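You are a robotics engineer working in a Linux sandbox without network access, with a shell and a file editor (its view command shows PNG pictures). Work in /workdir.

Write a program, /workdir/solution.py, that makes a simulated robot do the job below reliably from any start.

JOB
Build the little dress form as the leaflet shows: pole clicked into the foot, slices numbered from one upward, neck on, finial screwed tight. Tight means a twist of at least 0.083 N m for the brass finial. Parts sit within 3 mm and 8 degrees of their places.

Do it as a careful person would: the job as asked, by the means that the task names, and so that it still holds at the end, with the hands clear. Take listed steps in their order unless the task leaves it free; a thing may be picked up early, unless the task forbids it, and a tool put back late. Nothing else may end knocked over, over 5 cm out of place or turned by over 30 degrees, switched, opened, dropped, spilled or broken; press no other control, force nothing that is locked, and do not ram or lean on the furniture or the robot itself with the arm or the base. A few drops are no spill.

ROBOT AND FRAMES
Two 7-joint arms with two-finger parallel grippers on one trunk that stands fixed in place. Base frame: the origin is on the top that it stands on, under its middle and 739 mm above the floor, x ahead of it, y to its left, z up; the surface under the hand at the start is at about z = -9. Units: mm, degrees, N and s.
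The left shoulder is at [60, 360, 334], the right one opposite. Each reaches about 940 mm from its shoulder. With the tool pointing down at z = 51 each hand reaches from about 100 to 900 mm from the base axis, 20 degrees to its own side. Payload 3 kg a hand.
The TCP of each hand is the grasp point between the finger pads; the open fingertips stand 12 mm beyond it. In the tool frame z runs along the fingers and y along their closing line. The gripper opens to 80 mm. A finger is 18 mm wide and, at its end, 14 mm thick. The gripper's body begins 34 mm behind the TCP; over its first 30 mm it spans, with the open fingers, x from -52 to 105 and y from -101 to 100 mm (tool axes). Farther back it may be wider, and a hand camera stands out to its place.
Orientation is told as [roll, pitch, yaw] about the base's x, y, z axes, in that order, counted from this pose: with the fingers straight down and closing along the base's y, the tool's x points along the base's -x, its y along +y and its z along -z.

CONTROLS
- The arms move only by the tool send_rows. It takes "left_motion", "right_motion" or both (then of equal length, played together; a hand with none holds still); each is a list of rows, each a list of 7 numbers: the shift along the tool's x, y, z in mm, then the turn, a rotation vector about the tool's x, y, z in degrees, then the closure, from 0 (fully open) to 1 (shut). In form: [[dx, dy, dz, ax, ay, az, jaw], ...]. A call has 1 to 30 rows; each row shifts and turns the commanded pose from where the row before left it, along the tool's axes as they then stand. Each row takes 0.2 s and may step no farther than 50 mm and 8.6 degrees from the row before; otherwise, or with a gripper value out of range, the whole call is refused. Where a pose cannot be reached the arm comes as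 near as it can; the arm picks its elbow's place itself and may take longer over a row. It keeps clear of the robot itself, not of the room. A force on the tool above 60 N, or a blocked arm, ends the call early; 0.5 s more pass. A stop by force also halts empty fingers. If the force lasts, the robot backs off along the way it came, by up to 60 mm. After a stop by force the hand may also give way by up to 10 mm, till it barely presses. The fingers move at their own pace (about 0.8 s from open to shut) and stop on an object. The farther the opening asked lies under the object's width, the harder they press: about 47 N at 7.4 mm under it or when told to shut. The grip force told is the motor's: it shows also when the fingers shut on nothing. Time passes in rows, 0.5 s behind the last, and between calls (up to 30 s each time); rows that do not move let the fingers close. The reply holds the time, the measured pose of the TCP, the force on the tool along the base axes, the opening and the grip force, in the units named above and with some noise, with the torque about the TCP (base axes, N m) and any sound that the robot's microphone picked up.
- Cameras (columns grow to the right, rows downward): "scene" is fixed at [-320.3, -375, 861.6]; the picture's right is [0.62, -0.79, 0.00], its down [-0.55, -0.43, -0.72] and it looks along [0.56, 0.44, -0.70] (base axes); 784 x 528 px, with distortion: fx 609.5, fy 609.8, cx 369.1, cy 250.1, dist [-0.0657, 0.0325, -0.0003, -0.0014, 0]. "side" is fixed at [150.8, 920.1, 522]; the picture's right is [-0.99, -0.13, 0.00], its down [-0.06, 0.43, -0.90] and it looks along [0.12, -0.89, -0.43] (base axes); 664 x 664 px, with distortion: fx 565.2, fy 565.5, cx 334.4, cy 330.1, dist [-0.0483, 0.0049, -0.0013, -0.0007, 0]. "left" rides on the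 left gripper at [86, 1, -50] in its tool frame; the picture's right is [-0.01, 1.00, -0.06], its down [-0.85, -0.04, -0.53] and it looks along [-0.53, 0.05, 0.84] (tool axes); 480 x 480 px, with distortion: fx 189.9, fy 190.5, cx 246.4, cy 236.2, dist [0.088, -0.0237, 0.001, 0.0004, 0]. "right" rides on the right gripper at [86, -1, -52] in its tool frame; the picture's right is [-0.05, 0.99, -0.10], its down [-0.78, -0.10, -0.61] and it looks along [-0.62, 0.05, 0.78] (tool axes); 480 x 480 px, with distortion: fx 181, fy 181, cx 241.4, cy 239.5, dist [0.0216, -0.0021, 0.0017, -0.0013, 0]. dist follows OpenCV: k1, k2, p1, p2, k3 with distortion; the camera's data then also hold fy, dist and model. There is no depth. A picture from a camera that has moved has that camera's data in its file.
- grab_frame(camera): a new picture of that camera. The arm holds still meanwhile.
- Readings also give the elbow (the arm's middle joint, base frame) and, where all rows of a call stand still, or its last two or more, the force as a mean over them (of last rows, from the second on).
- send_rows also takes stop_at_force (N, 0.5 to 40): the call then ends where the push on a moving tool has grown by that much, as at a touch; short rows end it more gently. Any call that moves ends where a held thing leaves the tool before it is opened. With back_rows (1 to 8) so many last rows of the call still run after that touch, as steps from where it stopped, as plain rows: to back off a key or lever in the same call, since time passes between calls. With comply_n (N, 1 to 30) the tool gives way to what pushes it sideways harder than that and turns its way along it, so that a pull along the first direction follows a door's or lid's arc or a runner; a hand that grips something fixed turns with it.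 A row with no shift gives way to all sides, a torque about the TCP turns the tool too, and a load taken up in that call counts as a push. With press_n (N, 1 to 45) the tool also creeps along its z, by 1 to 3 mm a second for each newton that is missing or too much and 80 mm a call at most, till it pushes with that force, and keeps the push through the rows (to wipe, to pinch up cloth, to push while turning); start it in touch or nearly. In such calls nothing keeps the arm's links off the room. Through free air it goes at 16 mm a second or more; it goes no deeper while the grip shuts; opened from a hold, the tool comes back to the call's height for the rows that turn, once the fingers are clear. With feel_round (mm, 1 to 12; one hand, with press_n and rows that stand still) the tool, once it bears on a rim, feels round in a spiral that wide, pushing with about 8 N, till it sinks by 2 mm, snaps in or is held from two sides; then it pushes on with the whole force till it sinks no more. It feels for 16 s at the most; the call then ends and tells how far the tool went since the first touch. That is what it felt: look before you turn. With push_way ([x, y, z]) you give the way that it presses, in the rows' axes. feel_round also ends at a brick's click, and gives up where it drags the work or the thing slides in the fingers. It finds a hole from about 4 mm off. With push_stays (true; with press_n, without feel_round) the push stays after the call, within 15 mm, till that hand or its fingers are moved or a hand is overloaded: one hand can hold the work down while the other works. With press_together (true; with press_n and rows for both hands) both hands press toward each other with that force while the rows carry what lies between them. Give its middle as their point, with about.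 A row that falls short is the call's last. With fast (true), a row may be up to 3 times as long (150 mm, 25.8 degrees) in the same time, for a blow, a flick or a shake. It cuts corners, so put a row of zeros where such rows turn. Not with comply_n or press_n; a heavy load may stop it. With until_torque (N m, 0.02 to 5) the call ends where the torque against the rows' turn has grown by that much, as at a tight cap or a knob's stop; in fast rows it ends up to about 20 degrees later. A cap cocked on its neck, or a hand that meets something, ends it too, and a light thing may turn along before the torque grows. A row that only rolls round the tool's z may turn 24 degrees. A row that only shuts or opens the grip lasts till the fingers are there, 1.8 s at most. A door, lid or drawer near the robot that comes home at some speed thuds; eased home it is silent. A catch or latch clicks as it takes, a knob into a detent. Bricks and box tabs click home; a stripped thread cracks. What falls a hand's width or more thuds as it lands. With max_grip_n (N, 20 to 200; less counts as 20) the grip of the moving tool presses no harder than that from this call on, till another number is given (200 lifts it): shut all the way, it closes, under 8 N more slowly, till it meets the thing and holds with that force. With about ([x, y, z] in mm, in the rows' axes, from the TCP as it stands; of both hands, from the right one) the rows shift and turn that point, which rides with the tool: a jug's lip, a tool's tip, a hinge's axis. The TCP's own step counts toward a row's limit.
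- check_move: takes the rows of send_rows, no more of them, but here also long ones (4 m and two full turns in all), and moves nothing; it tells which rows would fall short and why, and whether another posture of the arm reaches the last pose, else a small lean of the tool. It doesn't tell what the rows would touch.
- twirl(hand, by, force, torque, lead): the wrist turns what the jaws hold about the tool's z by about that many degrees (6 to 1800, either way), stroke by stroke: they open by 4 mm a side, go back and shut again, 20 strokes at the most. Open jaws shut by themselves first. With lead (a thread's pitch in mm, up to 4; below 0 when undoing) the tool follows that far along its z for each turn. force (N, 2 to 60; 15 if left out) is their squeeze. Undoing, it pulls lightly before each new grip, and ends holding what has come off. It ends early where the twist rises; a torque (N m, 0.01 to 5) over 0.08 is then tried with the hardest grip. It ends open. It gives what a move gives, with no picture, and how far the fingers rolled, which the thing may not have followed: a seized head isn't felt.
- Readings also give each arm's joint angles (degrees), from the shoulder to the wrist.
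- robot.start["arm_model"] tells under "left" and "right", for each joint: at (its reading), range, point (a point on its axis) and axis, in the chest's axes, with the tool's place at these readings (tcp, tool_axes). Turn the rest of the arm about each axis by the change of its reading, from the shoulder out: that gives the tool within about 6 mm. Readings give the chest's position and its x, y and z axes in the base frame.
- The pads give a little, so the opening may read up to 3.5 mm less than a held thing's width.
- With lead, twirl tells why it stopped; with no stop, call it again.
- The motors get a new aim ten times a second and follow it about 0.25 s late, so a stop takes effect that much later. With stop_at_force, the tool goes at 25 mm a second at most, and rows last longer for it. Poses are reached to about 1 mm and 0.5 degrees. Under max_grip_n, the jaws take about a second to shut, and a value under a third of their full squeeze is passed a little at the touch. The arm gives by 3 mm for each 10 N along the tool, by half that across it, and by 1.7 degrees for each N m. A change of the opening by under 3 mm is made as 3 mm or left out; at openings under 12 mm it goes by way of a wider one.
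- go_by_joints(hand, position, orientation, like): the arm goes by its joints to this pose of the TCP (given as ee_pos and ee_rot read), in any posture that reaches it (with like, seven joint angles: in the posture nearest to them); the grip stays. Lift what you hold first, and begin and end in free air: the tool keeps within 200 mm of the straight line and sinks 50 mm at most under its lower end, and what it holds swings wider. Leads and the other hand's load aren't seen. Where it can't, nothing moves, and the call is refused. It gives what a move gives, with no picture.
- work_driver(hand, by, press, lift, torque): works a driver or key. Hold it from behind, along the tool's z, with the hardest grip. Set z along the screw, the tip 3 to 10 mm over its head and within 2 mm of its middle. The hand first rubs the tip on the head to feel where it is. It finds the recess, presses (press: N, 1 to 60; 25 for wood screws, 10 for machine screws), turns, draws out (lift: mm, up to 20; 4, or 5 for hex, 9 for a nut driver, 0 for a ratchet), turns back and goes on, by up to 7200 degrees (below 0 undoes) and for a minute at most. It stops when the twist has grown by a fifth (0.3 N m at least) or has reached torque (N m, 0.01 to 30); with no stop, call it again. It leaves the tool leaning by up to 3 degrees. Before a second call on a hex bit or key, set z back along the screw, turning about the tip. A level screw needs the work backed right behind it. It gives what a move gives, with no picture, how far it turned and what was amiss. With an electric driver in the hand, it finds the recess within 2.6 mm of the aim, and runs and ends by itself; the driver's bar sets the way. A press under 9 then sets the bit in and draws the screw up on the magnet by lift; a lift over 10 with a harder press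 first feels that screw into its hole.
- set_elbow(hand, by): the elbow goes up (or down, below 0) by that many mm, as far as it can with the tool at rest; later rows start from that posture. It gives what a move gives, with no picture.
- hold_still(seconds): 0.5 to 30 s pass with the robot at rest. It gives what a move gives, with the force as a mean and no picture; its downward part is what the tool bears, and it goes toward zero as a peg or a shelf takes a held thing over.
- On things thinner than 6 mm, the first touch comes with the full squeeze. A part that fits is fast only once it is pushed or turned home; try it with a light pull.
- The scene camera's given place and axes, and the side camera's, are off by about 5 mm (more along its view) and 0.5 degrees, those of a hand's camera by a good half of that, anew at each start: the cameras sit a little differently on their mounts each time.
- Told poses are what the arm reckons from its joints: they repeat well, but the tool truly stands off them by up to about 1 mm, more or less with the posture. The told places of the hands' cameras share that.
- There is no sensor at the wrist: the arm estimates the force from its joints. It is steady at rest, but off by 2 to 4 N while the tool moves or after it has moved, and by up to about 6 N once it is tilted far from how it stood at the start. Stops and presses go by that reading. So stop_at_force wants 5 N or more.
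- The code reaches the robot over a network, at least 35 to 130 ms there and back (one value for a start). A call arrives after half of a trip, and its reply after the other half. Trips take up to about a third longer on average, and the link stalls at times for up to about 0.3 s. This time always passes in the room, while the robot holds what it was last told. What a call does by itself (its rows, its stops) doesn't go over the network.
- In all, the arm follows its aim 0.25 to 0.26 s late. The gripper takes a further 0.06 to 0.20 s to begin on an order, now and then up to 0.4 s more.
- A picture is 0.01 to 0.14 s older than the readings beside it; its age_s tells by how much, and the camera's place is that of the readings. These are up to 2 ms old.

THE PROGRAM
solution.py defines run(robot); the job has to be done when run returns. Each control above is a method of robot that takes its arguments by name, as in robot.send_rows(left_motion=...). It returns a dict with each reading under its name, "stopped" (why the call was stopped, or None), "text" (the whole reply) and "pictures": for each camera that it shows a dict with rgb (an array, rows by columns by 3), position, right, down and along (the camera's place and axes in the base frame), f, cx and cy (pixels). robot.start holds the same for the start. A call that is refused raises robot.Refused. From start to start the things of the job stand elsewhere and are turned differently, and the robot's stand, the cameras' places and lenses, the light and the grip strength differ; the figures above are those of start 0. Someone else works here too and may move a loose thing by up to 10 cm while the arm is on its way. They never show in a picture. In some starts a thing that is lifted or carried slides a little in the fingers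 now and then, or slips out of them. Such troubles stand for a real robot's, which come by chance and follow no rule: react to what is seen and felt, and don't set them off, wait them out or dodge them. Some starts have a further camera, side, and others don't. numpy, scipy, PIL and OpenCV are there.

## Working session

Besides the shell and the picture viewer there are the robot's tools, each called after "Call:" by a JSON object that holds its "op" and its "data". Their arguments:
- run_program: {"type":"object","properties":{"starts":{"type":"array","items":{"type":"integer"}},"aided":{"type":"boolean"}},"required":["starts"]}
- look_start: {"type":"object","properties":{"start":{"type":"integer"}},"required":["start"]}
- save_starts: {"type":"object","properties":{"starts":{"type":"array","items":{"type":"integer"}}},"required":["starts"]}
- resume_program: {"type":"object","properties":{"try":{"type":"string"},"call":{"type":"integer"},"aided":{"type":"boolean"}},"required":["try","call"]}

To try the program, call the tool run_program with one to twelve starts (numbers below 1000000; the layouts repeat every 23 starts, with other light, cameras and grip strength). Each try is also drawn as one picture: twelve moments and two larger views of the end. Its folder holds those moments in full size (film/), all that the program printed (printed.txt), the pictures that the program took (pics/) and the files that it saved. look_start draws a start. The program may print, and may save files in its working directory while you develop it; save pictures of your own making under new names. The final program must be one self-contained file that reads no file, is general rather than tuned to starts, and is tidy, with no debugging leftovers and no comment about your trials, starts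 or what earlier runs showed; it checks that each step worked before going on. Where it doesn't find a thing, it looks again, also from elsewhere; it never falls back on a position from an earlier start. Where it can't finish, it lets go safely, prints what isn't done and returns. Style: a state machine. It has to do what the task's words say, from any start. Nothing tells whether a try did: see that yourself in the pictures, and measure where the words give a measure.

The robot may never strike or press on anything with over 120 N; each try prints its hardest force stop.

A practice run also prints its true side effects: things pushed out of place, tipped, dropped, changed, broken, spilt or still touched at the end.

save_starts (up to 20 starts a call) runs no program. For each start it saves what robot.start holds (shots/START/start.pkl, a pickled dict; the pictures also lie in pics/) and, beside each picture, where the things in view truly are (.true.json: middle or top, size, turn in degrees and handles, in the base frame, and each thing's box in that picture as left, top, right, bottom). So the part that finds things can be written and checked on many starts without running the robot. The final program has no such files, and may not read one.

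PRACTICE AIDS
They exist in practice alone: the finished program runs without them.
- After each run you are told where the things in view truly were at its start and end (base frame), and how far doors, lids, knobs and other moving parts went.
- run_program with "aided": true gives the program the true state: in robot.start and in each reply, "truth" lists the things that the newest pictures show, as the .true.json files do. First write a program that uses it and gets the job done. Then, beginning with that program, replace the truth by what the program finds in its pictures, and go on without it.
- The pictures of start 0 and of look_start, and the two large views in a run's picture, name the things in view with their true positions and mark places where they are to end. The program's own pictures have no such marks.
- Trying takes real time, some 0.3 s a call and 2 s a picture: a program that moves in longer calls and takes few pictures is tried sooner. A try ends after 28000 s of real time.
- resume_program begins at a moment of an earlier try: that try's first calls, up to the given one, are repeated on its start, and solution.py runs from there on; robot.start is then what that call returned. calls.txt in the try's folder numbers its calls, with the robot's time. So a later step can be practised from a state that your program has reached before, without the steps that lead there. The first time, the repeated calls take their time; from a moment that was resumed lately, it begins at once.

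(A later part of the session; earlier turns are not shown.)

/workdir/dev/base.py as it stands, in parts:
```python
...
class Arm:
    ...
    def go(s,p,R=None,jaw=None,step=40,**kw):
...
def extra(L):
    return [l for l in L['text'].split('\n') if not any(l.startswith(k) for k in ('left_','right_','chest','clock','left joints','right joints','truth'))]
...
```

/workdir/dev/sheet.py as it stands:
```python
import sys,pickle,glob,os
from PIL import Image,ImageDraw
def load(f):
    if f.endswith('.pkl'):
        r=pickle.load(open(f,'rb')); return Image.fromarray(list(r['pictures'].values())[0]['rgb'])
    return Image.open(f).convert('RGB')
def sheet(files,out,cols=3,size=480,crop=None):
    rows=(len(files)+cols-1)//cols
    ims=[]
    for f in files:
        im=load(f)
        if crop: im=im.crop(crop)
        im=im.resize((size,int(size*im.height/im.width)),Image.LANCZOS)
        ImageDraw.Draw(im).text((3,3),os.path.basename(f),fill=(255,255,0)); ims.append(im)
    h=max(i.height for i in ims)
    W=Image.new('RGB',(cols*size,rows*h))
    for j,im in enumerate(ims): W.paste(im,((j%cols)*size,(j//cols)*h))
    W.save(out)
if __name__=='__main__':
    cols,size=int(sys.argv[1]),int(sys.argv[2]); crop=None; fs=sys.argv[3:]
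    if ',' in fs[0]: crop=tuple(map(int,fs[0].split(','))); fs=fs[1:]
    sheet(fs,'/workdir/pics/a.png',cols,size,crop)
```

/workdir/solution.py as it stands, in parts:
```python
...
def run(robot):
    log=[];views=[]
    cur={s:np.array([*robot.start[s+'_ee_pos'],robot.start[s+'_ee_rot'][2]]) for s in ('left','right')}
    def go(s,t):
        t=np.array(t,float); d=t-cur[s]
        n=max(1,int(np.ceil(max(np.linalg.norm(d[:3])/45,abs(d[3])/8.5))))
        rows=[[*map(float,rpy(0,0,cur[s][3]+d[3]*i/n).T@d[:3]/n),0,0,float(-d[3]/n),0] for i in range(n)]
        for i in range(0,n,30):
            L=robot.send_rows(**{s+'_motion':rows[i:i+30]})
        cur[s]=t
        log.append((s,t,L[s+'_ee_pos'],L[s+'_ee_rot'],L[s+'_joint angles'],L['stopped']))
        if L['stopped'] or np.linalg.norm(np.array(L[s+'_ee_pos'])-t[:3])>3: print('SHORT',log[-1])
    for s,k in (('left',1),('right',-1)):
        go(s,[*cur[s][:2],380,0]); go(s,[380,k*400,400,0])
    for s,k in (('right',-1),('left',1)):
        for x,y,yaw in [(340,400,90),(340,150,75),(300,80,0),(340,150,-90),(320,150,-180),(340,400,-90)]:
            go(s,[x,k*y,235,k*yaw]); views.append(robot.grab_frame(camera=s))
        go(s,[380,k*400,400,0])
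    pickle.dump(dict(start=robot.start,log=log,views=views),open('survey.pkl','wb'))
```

View /workdir/pics/a.png

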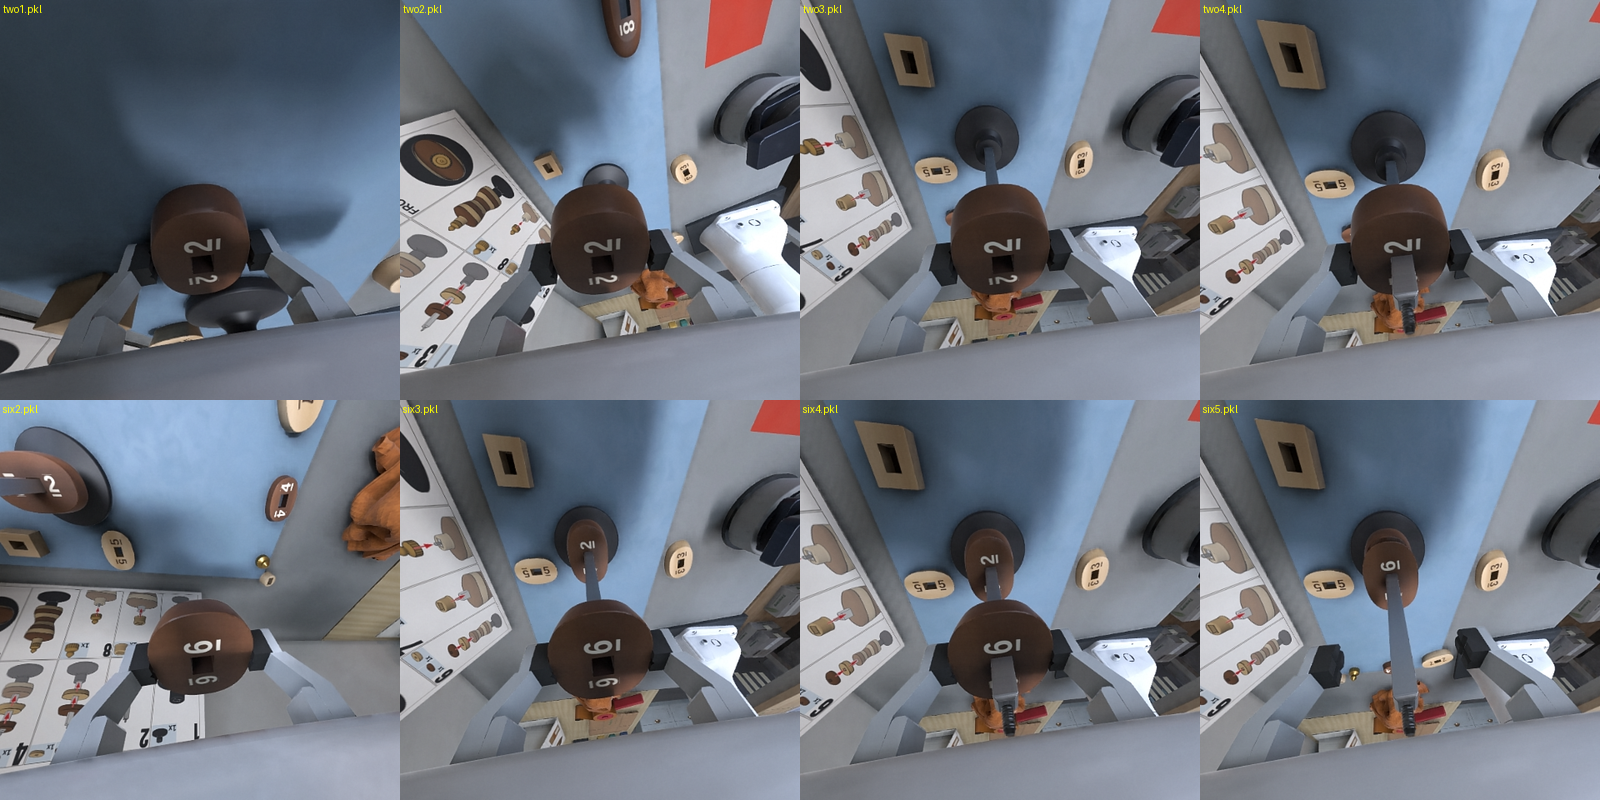

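```bash
cd /workdir; python3 dev/sheet.py 4 400 $(ls runs/010_start6/pics/0*.png | tail -12)
```

```text
(no output)
```

View /workdir/pics/a.png

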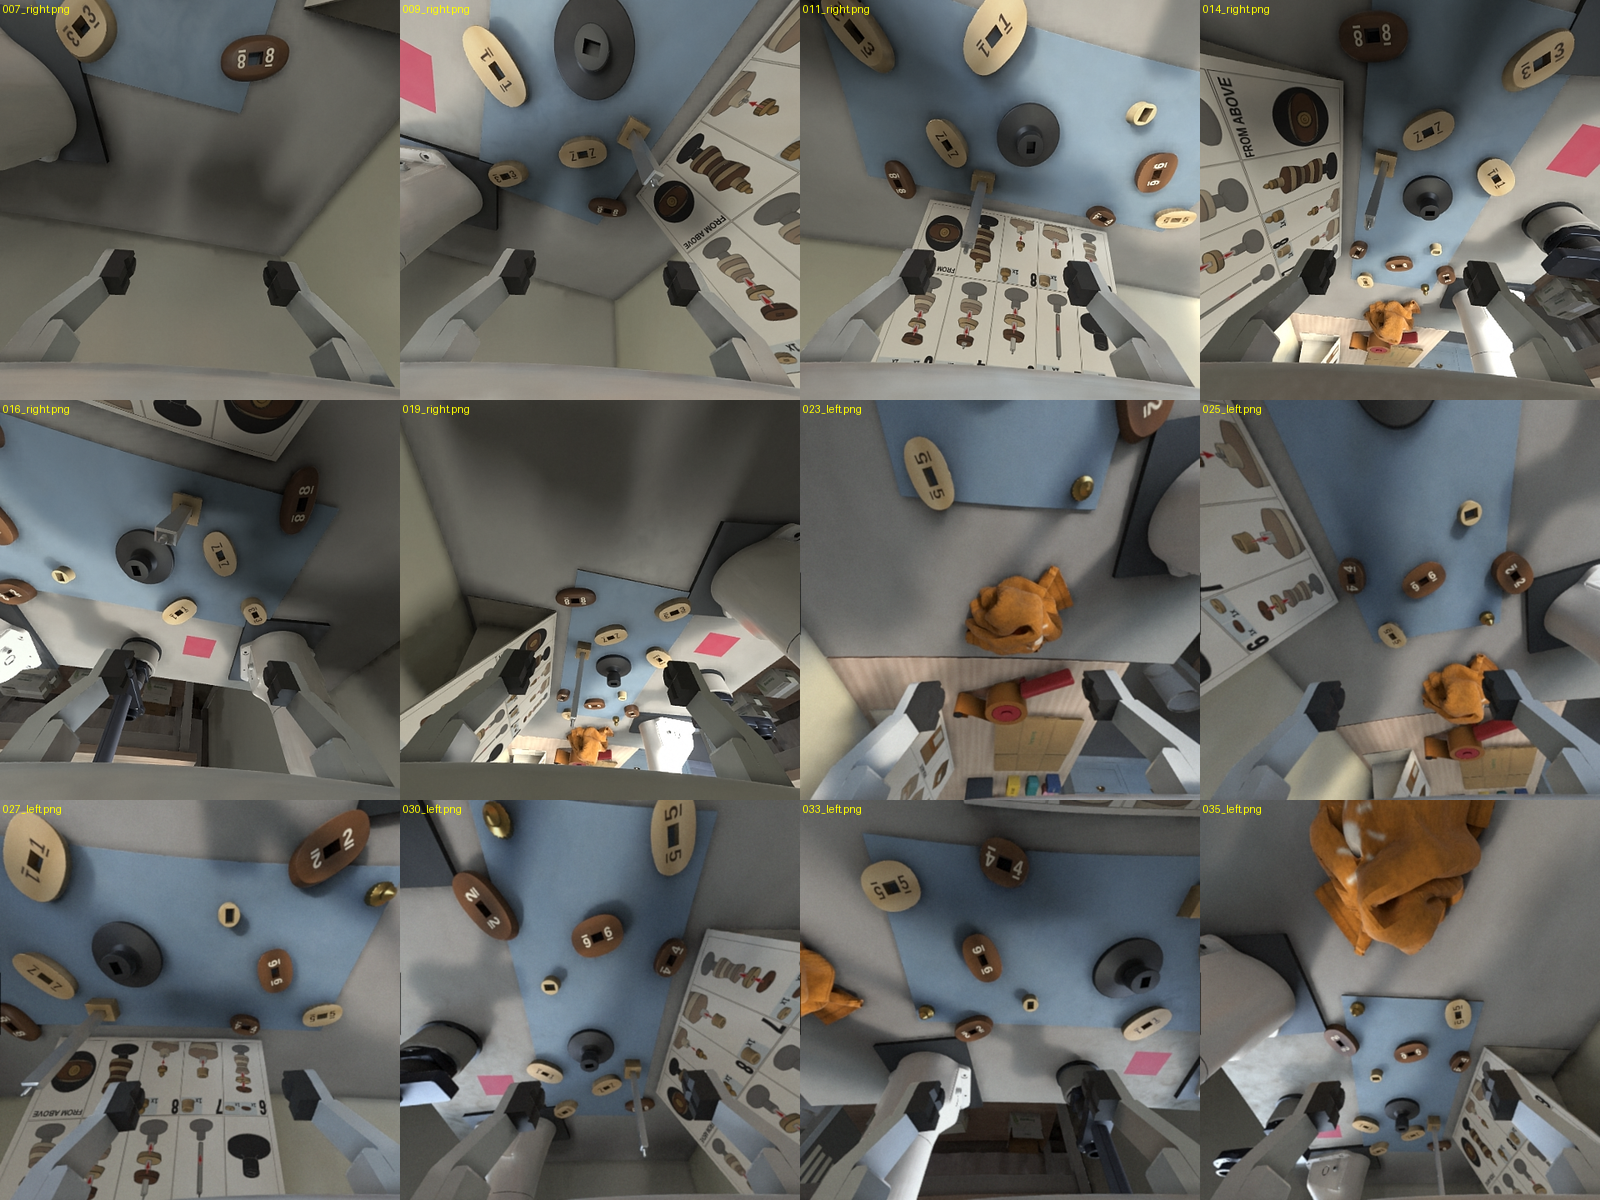

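```bash
cd /workdir; sed -i 's/\[(340,400,90),(340,150,75)/[(345,330,90),(340,130,70)/' solution.py; cp solution.py dev/survey_collect.py
```

```text
(no output)
```

Call:
{"op": "run_program", "data": {"starts": [24,25,27,28,31,32,35,36,37,40,41,43], "aided": true}}

```text
start 24: the program ran to its end; ended at 45 s after 30 calls; force stops 0; side effects: none; picture: runs/011_start24/film.png
truly, at the start (base frame, mm): iron foot middle [322.0, -90.0, 33.0], turned 19.0 degrees; number one slice middle [373.0, -372.0, 12.0], turned 34.0 degrees; number two slice middle [281.0, 117.0, 12.0], turned -58.0 degrees; number three slice middle [202.0, -127.0, 10.0], turned -173.0 degrees; number four slice middle [504.0, 198.0, 11.0], turned -157.0 degrees; number five slice middle [451.0, -1.0, 12.0], turned -89.0 degrees; number six slice middle [377.0, -226.0, 12.0], turned -91.0 degrees; number seven slice middle [419.0, 97.0, 12.0], turned -74.0 degrees; number eight slice middle [486.0, -329.0, 12.0], turned 93.0 degrees; wooden neck middle [422.0, 211.0, 13.0], turned 35.0 degrees; flat pole middle [464.0, -181.0, 97.0], turned -87.0 degrees; brass finial middle [206.0, 213.0, 19.0], turned 128.0 degrees; leaflet middle [627.0, -161.0, 131.0], turned -87.0 degrees; blue work board middle [364.0, -78.0, 14.0], turned -87.0 degrees
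truly, at the end (base frame, mm): iron foot middle [322.0, -90.0, 33.0], turned 19.0 degrees; number one slice middle [373.0, -372.0, 12.0], turned 34.0 degrees; number two slice middle [281.0, 117.0, 12.0], turned -58.0 degrees; number three slice middle [202.0, -127.0, 10.0], turned -173.0 degrees; number four slice middle [504.0, 198.0, 11.0], turned -157.0 degrees; number five slice middle [451.0, -1.0, 12.0], turned -89.0 degrees; number six slice middle [377.0, -226.0, 12.0], turned -91.0 degrees; number seven slice middle [419.0, 97.0, 12.0], turned -74.0 degrees; number eight slice middle [486.0, -329.0, 12.0], turned 93.0 degrees; wooden neck middle [422.0, 211.0, 13.0], turned 35.0 degrees; flat pole middle [464.0, -181.0, 97.0], turned -87.0 degrees; brass finial middle [206.0, 213.0, 19.0], turned 128.0 degrees; orange t-shirt middle [303.0, 441.0, 29.0], its own corners (two of the hem, then the upper outer ends) [[318.0, 408.0, 5.0], [320.0, 435.0, -1.0], [384.0, 503.0, -1.0], [203.0, 407.0, -1.0]], the middle of its top edge [282.0, 484.0, 0.0], 21% lying open

start 25: the program ran to its end; ended at 45 s after 30 calls; force stops 0; side effects: none; picture: runs/011_start25/film.png
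truly, at the start (base frame, mm): iron foot middle [395.0, -51.0, 26.0], turned -1.0 degrees; number one slice middle [218.0, -55.0, 7.0], turned 89.0 degrees; number two slice middle [348.0, -250.0, 7.0], turned 47.0 degrees; number three slice middle [245.0, 48.0, 7.0], turned -88.0 degrees; number four slice middle [372.0, 233.0, 7.0], turned -45.0 degrees; number five slice middle [445.0, 140.0, 7.0], turned -41.0 degrees; number six slice middle [365.0, 68.0, 7.0], turned 138.0 degrees; number seven slice middle [219.0, -235.0, 7.0], turned -5.0 degrees; number eight slice middle [337.0, -414.0, 4.0], turned -107.0 degrees; wooden neck middle [439.0, 258.0, 8.0], turned 28.0 degrees; flat pole middle [423.0, -167.0, 86.0], turned -88.0 degrees; brass finial middle [479.0, 221.0, 13.0], turned 104.0 degrees; leaflet middle [615.0, -129.0, 126.0], turned -98.0 degrees; orange t-shirt middle [359.0, 440.0, 24.0], its own corners (two of the hem, then the upper outer ends) [[370.0, 405.0, 0.0], [375.0, 431.0, -5.0], [448.0, 491.0, -5.0], [256.0, 418.0, -5.0]], the middle of its top edge [344.0, 484.0, -5.0], 21% lying open
truly, at the end (base frame, mm): iron foot middle [395.0, -51.0, 26.0], turned -1.0 degrees; number one slice middle [218.0, -55.0, 7.0], turned 89.0 degrees; number two slice middle [348.0, -250.0, 7.0], turned 47.0 degrees; number three slice middle [245.0, 48.0, 7.0], turned -88.0 degrees; number four slice middle [372.0, 233.0, 7.0], turned -45.0 degrees; number five slice middle [445.0, 140.0, 7.0], turned -41.0 degrees; number six slice middle [365.0, 68.0, 7.0], turned 138.0 degrees; number seven slice middle [219.0, -235.0, 7.0], turned -5.0 degrees; number eight slice middle [337.0, -414.0, 4.0], turned -107.0 degrees; wooden neck middle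 [439.0, 258.0, 8.0], turned 28.0 degrees; flat pole middle [423.0, -167.0, 86.0], turned -88.0 degrees; brass finial middle [479.0, 221.0, 13.0], turned 104.0 degrees; orange t-shirt middle [359.0, 440.0, 24.0], its own corners (two of the hem, then the upper outer ends) [[370.0, 405.0, 0.0], [375.0, 431.0, -5.0], [448.0, 491.0, -5.0], [256.0, 418.0, -5.0]], the middle of its top edge [344.0, 484.0, -5.0], 21% lying open

start 27: the program ran to its end; ended at 44 s after 30 calls; force stops 0; side effects: none; picture: runs/011_start27/film.png
truly, at the start (base frame, mm): iron foot middle [334.0, 4.0, 29.0], turned -179.0 degrees; number one slice middle [432.0, -175.0, 9.0], turned -126.0 degrees; number two slice middle [226.0, 159.0, 8.0], turned -115.0 degrees; number three slice middle [453.0, -26.0, 9.0], turned 0.0 degrees; number four slice middle [370.0, 208.0, 9.0], turned -149.0 degrees; number five slice middle [472.0, 140.0, 9.0], turned 155.0 degrees; number six slice middle [244.0, -215.0, 9.0], turned 46.0 degrees; number seven slice middle [261.0, -89.0, 9.0], turned 80.0 degrees; number eight slice middle [415.0, -340.0, 9.0], turned 48.0 degrees; wooden neck middle [290.0, 297.0, 10.0], turned 41.0 degrees; flat pole middle [445.0, -113.0, 89.0], turned 85.0 degrees; brass finial middle [247.0, 325.0, 14.0], turned -128.0 degrees; leaflet middle [638.0, -47.0, 129.0], turned -94.0 degrees; blue work board middle [364.0, -3.0, 11.0], turned -95.0 degrees
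truly, at the end (base frame, mm): iron foot middle [334.0, 4.0, 29.0], turned -179.0 degrees; number one slice middle [432.0, -175.0, 9.0], turned -126.0 degrees; number two slice middle [226.0, 159.0, 8.0], turned -115.0 degrees; number three slice middle [453.0, -26.0, 9.0], turned 0.0 degrees; number four slice middle [370.0, 208.0, 9.0], turned -149.0 degrees; number five slice middle [472.0, 140.0, 9.0], turned 155.0 degrees; number six slice middle [244.0, -215.0, 9.0], turned 46.0 degrees; number seven slice middle [261.0, -89.0, 9.0], turned 80.0 degrees; number eight slice middle [415.0, -340.0, 9.0], turned 48.0 degrees; wooden neck middle [290.0, 297.0, 10.0], turned 41.0 degrees; flat pole middle [445.0, -113.0, 89.0], turned 85.0 degrees; brass finial middle [247.0, 325.0, 14.0], turned -128.0 degrees; orange t-shirt middle [373.0, 519.0, 27.0], its own corners (two of the hem, then the upper outer ends) [[384.0, 484.0, 3.0], [389.0, 510.0, -2.0], [463.0, 569.0, -3.0], [270.0, 499.0, -2.0]], the middle of its top edge [359.0, 564.0, -2.0], 21% lying open

start 28: the program ran to its end; ended at 44 s after 30 calls; force stops 0; side effects: none; picture: runs/011_start28/film.png
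truly, at the start (base frame, mm): iron foot middle [307.0, 14.0, 25.0], turned -3.0 degrees; number one slice middle [318.0, -149.0, 5.0], turned 116.0 degrees; number two slice middle [219.0, 213.0, 4.0], turned -68.0 degrees; number three slice middle [188.0, -55.0, 5.0], turned 86.0 degrees; number four slice middle [444.0, 29.0, 5.0], turned 82.0 degrees; number five slice middle [360.0, 224.0, 5.0], turned 136.0 degrees; number six slice middle [215.0, -251.0, 5.0], turned 22.0 degrees; number seven slice middle [393.0, 142.0, 5.0], turned -112.0 degrees; number eight slice middle [418.0, -277.0, 5.0], turned -64.0 degrees; wooden neck middle [312.0, 322.0, 6.0], turned -63.0 degrees; flat pole middle [411.0, -100.0, 85.0], turned 81.0 degrees; brass finial middle [447.0, 311.0, 12.0], turned 13.0 degrees; leaflet middle [601.0, -25.0, 125.0], turned -99.0 degrees; orange t-shirt middle [389.0, 536.0, 23.0], its own corners (two of the hem, then the upper outer ends) [[397.0, 500.0, -1.0], [404.0, 526.0, -7.0], [482.0, 579.0, -7.0], [284.0, 524.0, -7.0]], the middle of its top edge [378.0, 582.0, -6.0], 21% lying open
truly, at the end (base frame, mm): iron foot middle [307.0, 14.0, 25.0], turned -3.0 degrees; number one slice middle [318.0, -149.0, 5.0], turned 116.0 degrees; number two slice middle [219.0, 213.0, 4.0], turned -68.0 degrees; number three slice middle [188.0, -55.0, 5.0], turned 86.0 degrees; number four slice middle [444.0, 29.0, 5.0], turned 82.0 degrees; number five slice middle [360.0, 224.0, 5.0], turned 136.0 degrees; number six slice middle [215.0, -251.0, 5.0], turned 22.0 degrees; number seven slice middle [393.0, 142.0, 5.0], turned -112.0 degrees; number eight slice middle [418.0, -277.0, 5.0], turned -64.0 degrees; wooden neck middle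 [312.0, 322.0, 6.0], turned -63.0 degrees; flat pole middle [411.0, -100.0, 85.0], turned 81.0 degrees; brass finial middle [447.0, 311.0, 12.0], turned 13.0 degrees; orange t-shirt middle [389.0, 536.0, 23.0], its own corners (two of the hem, then the upper outer ends) [[397.0, 500.0, -1.0], [404.0, 526.0, -7.0], [482.0, 579.0, -7.0], [284.0, 524.0, -7.0]], the middle of its top edge [378.0, 582.0, -6.0], 21% lying open

start 31: the program ran to its end; ended at 46 s after 30 calls; force stops 0; side effects: none; picture: runs/011_start31/film.png
truly, at the start (base frame, mm): iron foot middle [319.0, -173.0, 30.0], turned 97.0 degrees; number one slice middle [301.0, -433.0, 11.0], turned -165.0 degrees; number two slice middle [269.0, -29.0, 11.0], turned -153.0 degrees; number three slice middle [138.0, -161.0, 5.0], turned 48.0 degrees; number four slice middle [502.0, 149.0, 9.0], turned -53.0 degrees; number five slice middle [437.0, -164.0, 11.0], turned 178.0 degrees; number six slice middle [341.0, -289.0, 11.0], turned -96.0 degrees; number seven slice middle [412.0, 4.0, 11.0], turned -170.0 degrees; number eight slice middle [457.0, -404.0, 11.0], turned 176.0 degrees; wooden neck middle [424.0, 162.0, 12.0], turned 83.0 degrees; flat pole middle [426.0, -254.0, 90.0], turned -92.0 degrees; brass finial middle [207.0, 158.0, 15.0], turned -2.0 degrees; leaflet middle [594.0, -145.0, 130.0], turned -93.0 degrees; blue work board middle [340.0, -150.0, 12.0], turned -92.0 degrees
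truly, at the end (base frame, mm): iron foot middle [319.0, -173.0, 30.0], turned 97.0 degrees; number one slice middle [301.0, -433.0, 11.0], turned -165.0 degrees; number two slice middle [269.0, -29.0, 11.0], turned -153.0 degrees; number three slice middle [138.0, -161.0, 5.0], turned 48.0 degrees; number four slice middle [502.0, 149.0, 9.0], turned -53.0 degrees; number five slice middle [437.0, -164.0, 11.0], turned 178.0 degrees; number six slice middle [341.0, -289.0, 11.0], turned -96.0 degrees; number seven slice middle [412.0, 4.0, 11.0], turned -170.0 degrees; number eight slice middle [457.0, -404.0, 11.0], turned 176.0 degrees; wooden neck middle [424.0, 162.0, 12.0], turned 83.0 degrees; flat pole middle [426.0, -254.0, 90.0], turned -92.0 degrees; brass finial middle [207.0, 158.0, 15.0], turned -2.0 degrees; orange t-shirt middle [324.0, 372.0, 28.0], its own corners (two of the hem, then the upper outer ends) [[336.0, 338.0, 4.0], [340.0, 365.0, -1.0], [410.0, 427.0, -1.0], [221.0, 347.0, -1.0]], the middle of its top edge [307.0, 416.0, 0.0], 21% lying open

start 32: the program ran to its end; ended at 43 s after 30 calls; force stops 0; side effects: none; picture: runs/011_start32/film.png
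truly, at the start (base frame, mm): iron foot middle [382.0, -170.0, 26.0], turned -92.0 degrees; number one slice middle [446.0, 27.0, 6.0], turned 91.0 degrees; number two slice middle [265.0, -166.0, 6.0], turned 117.0 degrees; number three slice middle [229.0, 67.0, 6.0], turned 104.0 degrees; number four slice middle [383.0, 218.0, 1.0], turned -24.0 degrees; number five slice middle [381.0, -287.0, 6.0], turned -14.0 degrees; number six slice middle [369.0, -36.0, 6.0], turned -115.0 degrees; number seven slice middle [406.0, -413.0, 6.0], turned -3.0 degrees; number eight slice middle [559.0, -432.0, 5.0], turned 19.0 degrees; wooden neck middle [453.0, 104.0, 7.0], turned 129.0 degrees; flat pole middle [476.0, -249.0, 86.0], turned -86.0 degrees; brass finial middle [281.0, 173.0, 11.0], turned -40.0 degrees; leaflet middle [636.0, -98.0, 126.0], turned -84.0 degrees; blue work board middle [375.0, -156.0, 8.0], turned -84.0 degrees
truly, at the end (base frame, mm): iron foot middle [382.0, -170.0, 26.0], turned -92.0 degrees; number one slice middle [446.0, 27.0, 6.0], turned 91.0 degrees; number two slice middle [265.0, -166.0, 6.0], turned 117.0 degrees; number three slice middle [229.0, 67.0, 6.0], turned 104.0 degrees; number four slice middle [383.0, 218.0, 1.0], turned -24.0 degrees; number five slice middle [381.0, -287.0, 6.0], turned -14.0 degrees; number six slice middle [369.0, -36.0, 6.0], turned -115.0 degrees; number seven slice middle [406.0, -413.0, 6.0], turned -3.0 degrees; number eight slice middle [559.0, -432.0, 5.0], turned 19.0 degrees; wooden neck middle [453.0, 104.0, 7.0], turned 129.0 degrees; flat pole middle [476.0, -249.0, 86.0], turned -86.0 degrees; brass finial middle [281.0, 173.0, 11.0], turned -40.0 degrees; orange t-shirt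 middle [289.0, 371.0, 24.0], its own corners (two of the hem, then the upper outer ends) [[306.0, 339.0, 0.0], [306.0, 366.0, -6.0], [367.0, 438.0, -6.0], [191.0, 333.0, -6.0]], the middle of its top edge [266.0, 413.0, -5.0], 21% lying open

start 35: the program ran to its end; ended at 46 s after 30 calls; force stops 0; side effects: none; picture: runs/011_start35/film.png
truly, at the start (base frame, mm): iron foot middle [304.0, -76.0, 25.0], turned -106.0 degrees; number one slice middle [334.0, 72.0, 4.0], turned -162.0 degrees; number two slice middle [230.0, 216.0, 4.0], turned 135.0 degrees; number three slice middle [197.0, -84.0, 4.0], turned 46.0 degrees; number four slice middle [413.0, 166.0, 4.0], turned -101.0 degrees; number five slice middle [440.0, -33.0, 4.0], turned 28.0 degrees; number six slice middle [261.0, -222.0, 4.0], turned 152.0 degrees; number seven slice middle [204.0, -383.0, 4.0], turned -139.0 degrees; number eight slice middle [410.0, -393.0, 4.0], turned 133.0 degrees; wooden neck middle [364.0, 248.0, 5.0], turned 55.0 degrees; flat pole middle [400.0, -184.0, 87.0], turned 84.0 degrees; brass finial middle [195.0, 59.0, 11.0], turned 4.0 degrees; leaflet middle [590.0, -78.0, 123.0], turned -99.0 degrees; blue work board middle [320.0, -68.0, 6.0], turned -96.0 degrees
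truly, at the end (base frame, mm): iron foot middle [304.0, -76.0, 25.0], turned -106.0 degrees; number one slice middle [334.0, 72.0, 4.0], turned -162.0 degrees; number two slice middle [230.0, 216.0, 4.0], turned 135.0 degrees; number three slice middle [197.0, -84.0, 4.0], turned 46.0 degrees; number four slice middle [413.0, 166.0, 4.0], turned -101.0 degrees; number five slice middle [440.0, -33.0, 4.0], turned 28.0 degrees; number six slice middle [261.0, -222.0, 4.0], turned 152.0 degrees; number seven slice middle [204.0, -383.0, 4.0], turned -139.0 degrees; number eight slice middle [410.0, -393.0, 4.0], turned 133.0 degrees; wooden neck middle [364.0, 248.0, 5.0], turned 55.0 degrees; flat pole middle [400.0, -184.0, 87.0], turned 84.0 degrees; brass finial middle [195.0, 59.0, 11.0], turned 4.0 degrees; orange t-shirt middle [354.0, 446.0, 21.0], its own corners (two of the hem, then the upper outer ends) [[364.0, 411.0, -3.0], [370.0, 437.0, -8.0], [446.0, 493.0, -8.0], [250.0, 431.0, -8.0]], the middle of its top edge [342.0, 492.0, -8.0], 21% lying open

start 36: the program ran to its end; ended at 44 s after 30 calls; force stops 0; side effects: none; picture: runs/011_start36/film.png
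truly, at the start (base frame, mm): iron foot middle [289.0, 6.0, 32.0], turned -179.0 degrees; number one slice middle [376.0, -186.0, 11.0], turned -156.0 degrees; number two slice middle [370.0, 328.0, 11.0], turned 165.0 degrees; number three slice middle [162.0, -4.0, 11.0], turned 179.0 degrees; number four slice middle [447.0, 188.0, 11.0], turned -167.0 degrees; number five slice middle [226.0, 352.0, 11.0], turned 132.0 degrees; number six slice middle [165.0, -146.0, 11.0], turned -124.0 degrees; number seven slice middle [320.0, 178.0, 11.0], turned 100.0 degrees; number eight slice middle [400.0, -312.0, 11.0], turned 73.0 degrees; wooden neck middle [300.0, 277.0, 12.0], turned 12.0 degrees; flat pole middle [393.0, -96.0, 96.0], turned 81.0 degrees; brass finial middle [463.0, 338.0, 18.0], turned -42.0 degrees; leaflet middle [592.0, 19.0, 130.0], turned -98.0 degrees; blue work board middle [316.0, 27.0, 13.0], turned -99.0 degrees; orange t-shirt middle [365.0, 547.0, 28.0], its own corners (two of the hem, then the upper outer ends) [[373.0, 511.0, 4.0], [380.0, 538.0, -2.0], [457.0, 591.0, -2.0], [260.0, 535.0, -2.0]], the middle of its top edge [353.0, 593.0, -1.0], 21% lying open
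truly, at the end (base frame, mm): iron foot middle [289.0, 6.0, 32.0], turned -179.0 degrees; number one slice middle [376.0, -186.0, 11.0], turned -156.0 degrees; number two slice middle [370.0, 328.0, 11.0], turned 165.0 degrees; number three slice middle [162.0, -4.0, 11.0], turned 179.0 degrees; number four slice middle [447.0, 188.0, 11.0], turned -167.0 degrees; number five slice middle [226.0, 352.0, 11.0], turned 132.0 degrees; number six slice middle [165.0, -146.0, 11.0], turned -124.0 degrees; number seven slice middle [320.0, 178.0, 11.0], turned 100.0 degrees; number eight slice middle [400.0, -312.0, 11.0], turned 73.0 degrees; wooden neck middle [300.0, 277.0, 12.0], turned 12.0 degrees; flat pole middle [393.0, -96.0, 96.0], turned 81.0 degrees; brass finial middle [463.0, 338.0, 18.0], turned -42.0 degrees; orange t-shirt middle [365.0, 547.0, 28.0], its own corners (two of the hem, then the upper outer ends) [[373.0, 511.0, 4.0], [380.0, 538.0, -2.0], [457.0, 591.0, -2.0], [260.0, 535.0, -2.0]], the middle of its top edge [353.0, 593.0, -1.0], 21% lying open

start 37: the program ran to its end; ended at 44 s after 30 calls; force stops 0; side effects: none; picture: runs/011_start37/film.png
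truly, at the start (base frame, mm): iron foot middle [357.0, 131.0, 33.0], turned -100.0 degrees; number one slice middle [368.0, 24.0, 13.0], turned -18.0 degrees; number two slice middle [242.0, 251.0, 13.0], turned -130.0 degrees; number three slice middle [227.0, 91.0, 13.0], turned 35.0 degrees; number four slice middle [493.0, 450.0, 13.0], turned -113.0 degrees; number five slice middle [453.0, 242.0, 13.0], turned -166.0 degrees; number six slice middle [297.0, -136.0, 13.0], turned -100.0 degrees; number seven slice middle [377.0, 251.0, 13.0], turned 83.0 degrees; number eight slice middle [461.0, -114.0, 13.0], turned 161.0 degrees; wooden neck middle [456.0, 375.0, 14.0], turned 29.0 degrees; flat pole middle [446.0, 19.0, 95.0], turned 87.0 degrees; brass finial middle [266.0, 409.0, 20.0], turned 8.0 degrees; leaflet middle [624.0, 117.0, 132.0], turned -93.0 degrees; orange t-shirt middle [351.0, 651.0, 30.0], its own corners (two of the hem, then the upper outer ends) [[363.0, 616.0, 6.0], [367.0, 643.0, 1.0], [439.0, 704.0, 1.0], [248.0, 628.0, 1.0]], the middle of its top edge [335.0, 695.0, 1.0], 21% lying open; blue work board middle [359.0, 129.0, 14.0], turned -93.0 degrees
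truly, at the end (base frame, mm): iron foot middle [357.0, 131.0, 33.0], turned -100.0 degrees; number one slice middle [368.0, 24.0, 13.0], turned -18.0 degrees; number two slice middle [242.0, 251.0, 13.0], turned -130.0 degrees; number three slice middle [227.0, 91.0, 13.0], turned 35.0 degrees; number four slice middle [493.0, 450.0, 13.0], turned -113.0 degrees; number five slice middle [453.0, 242.0, 13.0], turned -166.0 degrees; number six slice middle [297.0, -136.0, 13.0], turned -100.0 degrees; number seven slice middle [377.0, 251.0, 13.0], turned 83.0 degrees; number eight slice middle [461.0, -114.0, 13.0], turned 161.0 degrees; wooden neck middle [456.0, 375.0, 14.0], turned 29.0 degrees; flat pole middle [446.0, 19.0, 95.0], turned 87.0 degrees; brass finial middle [266.0, 409.0, 20.0], turned 8.0 degrees; orange t-shirt middle [351.0, 651.0, 30.0], its own corners (two of the hem, then the upper outer ends) [[363.0, 616.0, 6.0], [367.0, 643.0, 1.0], [439.0, 704.0, 1.0], [248.0, 628.0, 1.0]], the middle of its top edge [335.0, 695.0, 1.0], 21% lying open
SHORT ('right', array([ 380., -400.,  400.,    0.]), [419.3, -337.5, 394.0], [0.0, 0.0, 0.0], [10.9, -36.2, -6.1, 143.5, -3.7, 72.6, 7.1], 'stopped in row 10 (right hand): the arm was blocked; the commanded pose is now the measured one')
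SHORT ('right', array([ 345., -330.,  235.,  -90.]), [383.9, -267.4, 228.6], [-0.2, -0.2, -90.3], [-2.5, -30.2, 20.6, 163.6, 14.0, 46.0, 95.9], None)
SHORT ('right', array([ 340., -130.,  235.,  -70.]), [378.7, -67.0, 228.6], [0.1, -0.1, -69.8], [6.4, -13.3, 36.8, 147.5, 11.2, 43.7, 104.1], None)
SHORT ('right', array([300., -80., 235.,   0.]), [338.4, -17.4, 229.4], [-0.3, 0.0, 0.2], [18.3, -10.9, 33.0, 145.7, 8.3, 44.0, 44.5], None)
SHORT ('right', array([ 340., -150.,  235.,   90.]), [379.3, -88.1, 228.7], [0.1, -0.2, 90.5], [25.3, -13.5, 15.4, 150.0, 5.5, 43.1, -54.2], None)
SHORT ('right', array([ 320., -150.,  235.,  180.]), [359.4, -87.4, 229.0], [0.0, 0.1, -179.7], [37.7, -15.7, 4.8, 152.7, 1.8, 42.9, -139.3], None)
SHORT ('right', array([ 340., -400.,  235.,   90.]), [379.1, -337.6, 229.1], [0.0, -0.3, 90.0], [5.1, -32.6, -1.4, 166.8, -0.6, 45.8, -85.6], None)
SHORT ('right', array([ 380., -400.,  400.,    0.]), [419.4, -337.3, 394.5], [0.0, -0.2, -0.4], [-15.1, -37.6, 15.5, 143.4, 9.8, 73.2, -5.1], None)

start 40: the program ran to its end; ended at 43 s after 30 calls; force stops 0; side effects: none; picture: runs/011_start40/film.png
truly, at the start (base frame, mm): iron foot middle [326.0, -11.0, 26.0], turned -72.0 degrees; number one slice middle [274.0, 137.0, 6.0], turned 65.0 degrees; number two slice middle [222.0, 318.0, 4.0], turned -175.0 degrees; number three slice middle [202.0, -54.0, 6.0], turned 64.0 degrees; number four slice middle [194.0, 210.0, 6.0], turned -132.0 degrees; number five slice middle [424.0, -58.0, 6.0], turned -166.0 degrees; number six slice middle [260.0, -207.0, 6.0], turned 17.0 degrees; number seven slice middle [411.0, 153.0, 6.0], turned 33.0 degrees; number eight slice middle [401.0, -250.0, 6.0], turned 159.0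 degrees; wooden neck middle [430.0, 285.0, 7.0], turned -71.0 degrees; flat pole middle [422.0, -119.0, 86.0], turned 92.0 degrees; brass finial middle [176.0, 135.0, 11.0], turned -49.0 degrees; leaflet middle [593.0, -18.0, 125.0], turned -88.0 degrees
truly, at the end (base frame, mm): iron foot middle [326.0, -11.0, 26.0], turned -72.0 degrees; number one slice middle [274.0, 137.0, 6.0], turned 65.0 degrees; number two slice middle [222.0, 318.0, 4.0], turned -175.0 degrees; number three slice middle [202.0, -54.0, 6.0], turned 64.0 degrees; number four slice middle [194.0, 210.0, 6.0], turned -132.0 degrees; number five slice middle [424.0, -58.0, 6.0], turned -166.0 degrees; number six slice middle [260.0, -207.0, 6.0], turned 17.0 degrees; number seven slice middle [411.0, 153.0, 6.0], turned 33.0 degrees; number eight slice middle [401.0, -250.0, 6.0], turned 159.0 degrees; wooden neck middle [430.0, 285.0, 7.0], turned -71.0 degrees; flat pole middle [422.0, -119.0, 86.0], turned 92.0 degrees; brass finial middle [176.0, 135.0, 11.0], turned -49.0 degrees; orange t-shirt middle [273.0, 500.0, 23.0], its own corners (two of the hem, then the upper outer ends) [[288.0, 466.0, -1.0], [290.0, 494.0, -6.0], [355.0, 561.0, -6.0], [173.0, 468.0, -6.0]], the middle of its top edge [253.0, 543.0, -6.0], 21% lying open

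start 41: the program ran to its end; ended at 42 s after 30 calls; force stops 0; side effects: none; picture: runs/011_start41/film.png
truly, at the start (base frame, mm): iron foot middle [331.0, 14.0, 31.0], turned -114.0 degrees; number one slice middle [284.0, -158.0, 10.0], turned -104.0 degrees; number two slice middle [257.0, 183.0, 10.0], turned 86.0 degrees; number three slice middle [104.0, -51.0, 4.0], turned -142.0 degrees; number four slice middle [507.0, 298.0, 10.0], turned 65.0 degrees; number five slice middle [432.0, -34.0, 10.0], turned 3.0 degrees; number six slice middle [439.0, 70.0, 10.0], turned 109.0 degrees; number seven slice middle [203.0, -320.0, 10.0], turned -89.0 degrees; number eight slice middle [371.0, -257.0, 10.0], turned -55.0 degrees; wooden neck middle [390.0, 321.0, 11.0], turned 98.0 degrees; flat pole middle [397.0, -125.0, 94.0], turned 76.0 degrees; brass finial middle [306.0, 331.0, 17.0], turned 9.0 degrees; leaflet middle [595.0, -76.0, 129.0], turned -105.0 degrees; orange t-shirt middle [426.0, 516.0, 27.0], its own corners (two of the hem, then the upper outer ends) [[430.0, 480.0, 3.0], [440.0, 505.0, -3.0], [522.0, 552.0, -3.0], [320.0, 513.0, -3.0]], the middle of its top edge [418.0, 563.0, -2.0], 21% lying open; blue work board middle [332.0, 3.0, 11.0], turned -104.0 degrees
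truly, at the end (base frame, mm): iron foot middle [331.0, 14.0, 31.0], turned -114.0 degrees; number one slice middle [284.0, -158.0, 10.0], turned -104.0 degrees; number two slice middle [257.0, 183.0, 10.0], turned 86.0 degrees; number three slice middle [104.0, -51.0, 4.0], turned -142.0 degrees; number four slice middle [507.0, 298.0, 10.0], turned 65.0 degrees; number five slice middle [432.0, -34.0, 10.0], turned 3.0 degrees; number six slice middle [439.0, 70.0, 10.0], turned 109.0 degrees; number seven slice middle [203.0, -320.0, 10.0], turned -89.0 degrees; number eight slice middle [371.0, -257.0, 10.0], turned -55.0 degrees; wooden neck middle [390.0, 321.0, 11.0], turned 98.0 degrees; flat pole middle [397.0, -125.0, 94.0], turned 76.0 degrees; brass finial middle [306.0, 331.0, 17.0], turned 9.0 degrees; orange t-shirt middle [426.0, 516.0, 27.0], its own corners (two of the hem, then the upper outer ends) [[430.0, 480.0, 3.0], [440.0, 505.0, -3.0], [522.0, 552.0, -3.0], [320.0, 513.0, -3.0]], the middle of its top edge [418.0, 563.0, -2.0], 21% lying open

start 43: the program ran to its end; ended at 46 s after 30 calls; force stops 0; side effects: none; picture: runs/011_start43/film.png
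truly, at the start (base frame, mm): iron foot middle [387.0, 41.0, 28.0], turned -42.0 degrees; number one slice middle [246.0, -117.0, 9.0], turned -137.0 degrees; number two slice middle [483.0, 352.0, 7.0], turned 75.0 degrees; number three slice middle [105.0, 4.0, 3.0], turned 65.0 degrees; number four slice middle [344.0, 361.0, 8.0], turned 29.0 degrees; number five slice middle [331.0, -133.0, 9.0], turned -138.0 degrees; number six slice middle [460.0, 163.0, 9.0], turned -137.0 degrees; number seven slice middle [355.0, 161.0, 9.0], turned 90.0 degrees; number eight slice middle [231.0, -220.0, 9.0], turned 175.0 degrees; wooden neck middle [290.0, 156.0, 10.0], turned 120.0 degrees; flat pole middle [418.0, -92.0, 89.0], turned 82.0 degrees; brass finial middle [406.0, 293.0, 15.0], turned 173.0 degrees; leaflet middle [619.0, 56.0, 128.0], turned -100.0 degrees; blue work board middle [344.0, 24.0, 10.0], turned -98.0 degrees; orange t-shirt middle [386.0, 544.0, 26.0], its own corners (two of the hem, then the upper outer ends) [[395.0, 508.0, 2.0], [402.0, 535.0, -3.0], [478.0, 589.0, -4.0], [282.0, 531.0, -3.0]], the middle of its top edge [374.0, 590.0, -3.0], 21% lying open
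truly, at the end (base frame, mm): iron foot middle [387.0, 41.0, 28.0], turned -42.0 degrees; number one slice middle [246.0, -117.0, 9.0], turned -137.0 degrees; number two slice middle [483.0, 352.0, 7.0], turned 75.0 degrees; number three slice middle [105.0, 4.0, 3.0], turned 65.0 degrees; number four slice middle [344.0, 361.0, 8.0], turned 29.0 degrees; number five slice middle [331.0, -133.0, 9.0], turned -138.0 degrees; number six slice middle [460.0, 163.0, 9.0], turned -137.0 degrees; number seven slice middle [355.0, 161.0, 9.0], turned 90.0 degrees; number eight slice middle [231.0, -220.0, 9.0], turned 175.0 degrees; wooden neck middle [290.0, 156.0, 10.0], turned 120.0 degrees; flat pole middle [418.0, -92.0, 89.0], turned 82.0 degrees; brass finial middle [406.0, 293.0, 15.0], turned 173.0 degrees; orange t-shirt middle [386.0, 544.0, 26.0], its own corners (two of the hem, then the upper outer ends) [[395.0, 508.0, 2.0], [402.0, 535.0, -3.0], [478.0, 589.0, -4.0], [282.0, 531.0, -3.0]], the middle of its top edge [374.0, 590.0, -3.0], 21% lying open
```

```bash
cd /workdir
python3 dev/sheet.py 3 520 runs/011_start37/film/0{0,1,2,3}*.png $(ls runs/011_start37/pics/0*right.png | sed -n '2p;6p')
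```

```text
(no output)
```

View /workdir/pics/a.png

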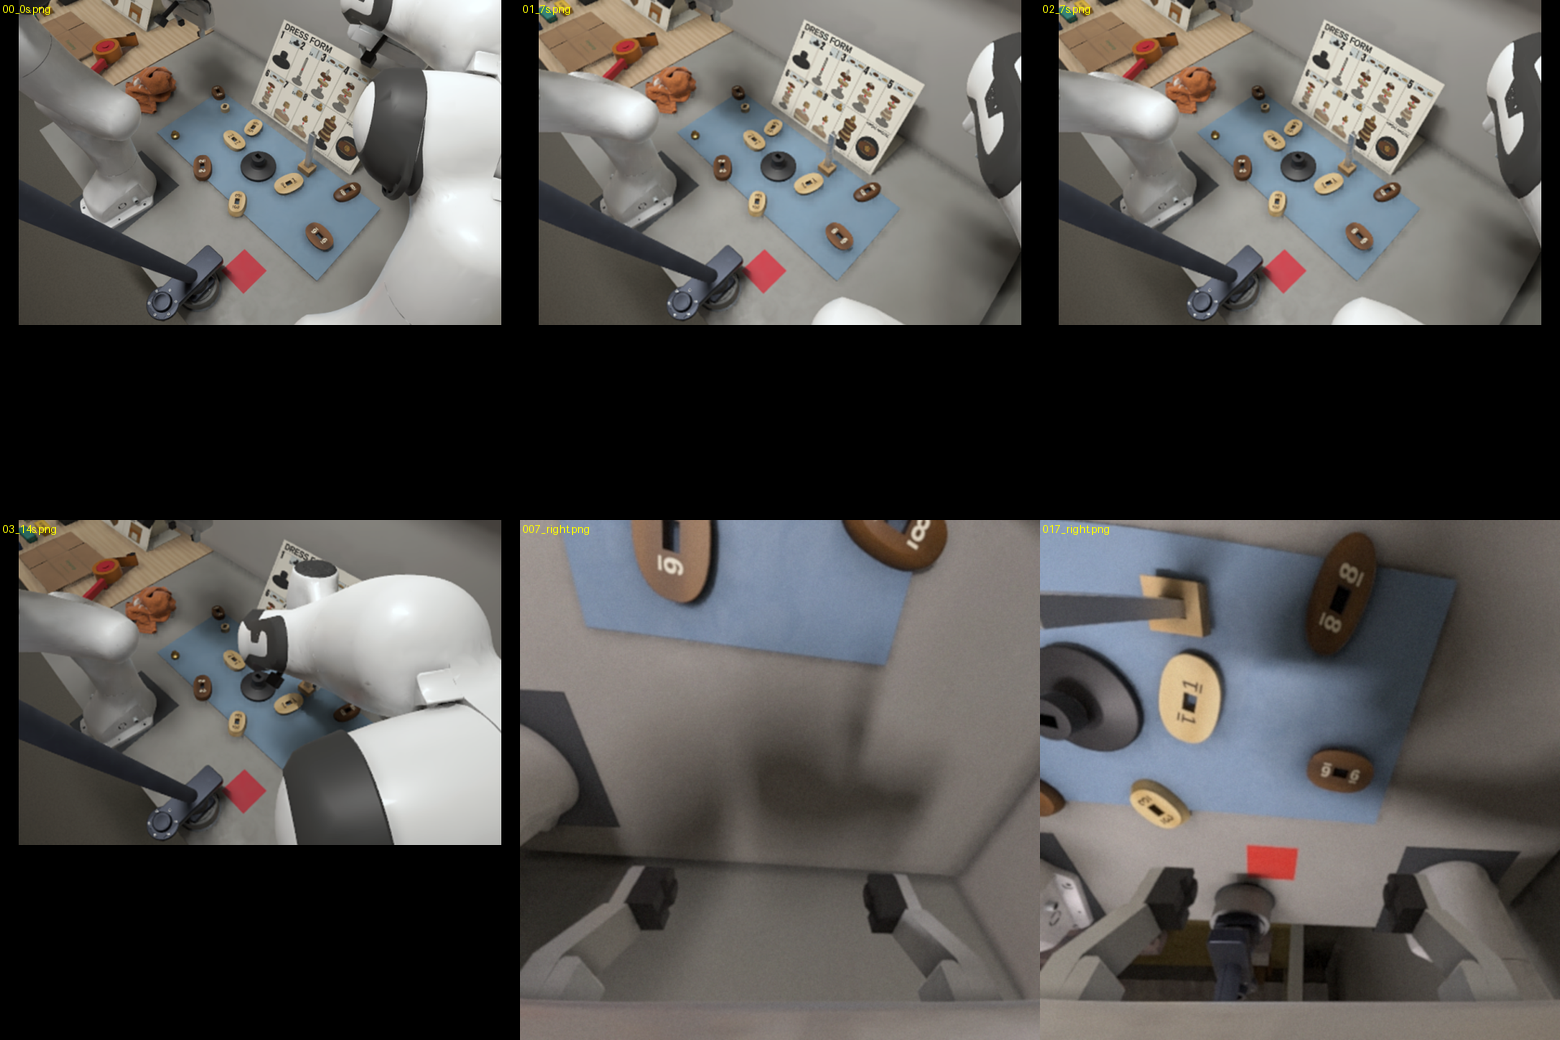

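```bash
cd /workdir; cat > dev/w.py <<'E'
import pickle,numpy as np
d=pickle.load(open('runs/011_start37/survey.pkl','rb'))
print({k:v['position'] for k,v in d['start']['pictures'].items()})
print([l for l in d['views'][0]['text'].split('\n') if not l.startswith(('left_','right_','chest'))])
for l in d['log'][:4]: print(l)
print(d['start']['right_joint angles'])
import cv2
def ray(c,uv):
    K=np.array([[c['f'],0,c['cx']],[0,c['fy'],c['cy']],[0,0,1]])
    x,y=cv2.undistortPoints(np.array([[uv]],float),K,c['dist'])[0,0]
    return c['right']*x+c['down']*y+c['along']
c=d['views'][0]['pictures']['right']
for uv in [(20,307),(200,318),(402,330),(470,255)]:
    r=ray(c,uv); print((c['position']+r*(0-c['position'][2])/r[2]).round())
E
python3 dev/w.py; cat runs/011_start37/calls.txt | head -5
```

```text
{'scene': array([ -64.2, -262.6,  840.5]), 'right': array([529.1, -31.6, 380.9]), 'left': array([366.9, 500.7, 322.1]), 'side': array([ 237. , 1008.4,  316.8])}
['taken']
('left', array([458.9, 496.1, 380. ,   0. ]), [458.3, 496.5, 380.2], [0.0, -0.1, 0.0], [-19.6, -24.2, 0.6, 136.4, 0.3, 67.7, -19.2], None)
('left', array([380., 400., 400.,   0.]), [379.2, 400.6, 400.0], [0.2, -0.2, 0.0], [-14.9, -44.2, 6.1, 147.8, 4.3, 76.0, -11.5], None)
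('right', array([618.9, -35.7, 380. ,   0. ]), [618.6, -35.8, 379.9], [0.0, -0.1, 0.0], [27.3, 15.9, 3.3, 90.4, -0.9, 73.6, 30.7], None)
('right', array([ 380., -400.,  400.,    0.]), [419.3, -337.5, 394.0], [0.0, 0.0, 0.0], [10.9, -36.2, -6.1, 143.5, -3.7, 72.6, 7.1], 'stopped in row 10 (right hand): the arm was blocked; the commanded pose is now the measured one')
[27.4, 17.4, 3.1, 96.1, -1.0, 66.5, 30.8]
[  35. -507.    0.]
[ 324. -523.    0.]
[ 696. -540.    0.]
[ 724. -365.    0.]
1 1.2 s send_rows
2 2.4 s send_rows
3 3.4 s send_rows
4 6.7 s send_rows
5 9.5 s send_rows
```

```bash
cd /workdir; cat dev/base.py > solution.py; cat >> solution.py <<'E'
def run(robot):
    A=Arm(robot,'right')
    def show(): print(A.last['right_joint angles'],A.last['right_elbow'],extra(A.last))
    A.go([618.9,-35.7,380]); A.go([380,-400,400],step=45); show()
    A.go([560,-120,380],step=30); A.go([380,-400,400],step=20); show()
    A.go([618.9,-35.7,380],step=20); A.go([380,-200,400],step=45); show()
E
```

```text
(no output)
```

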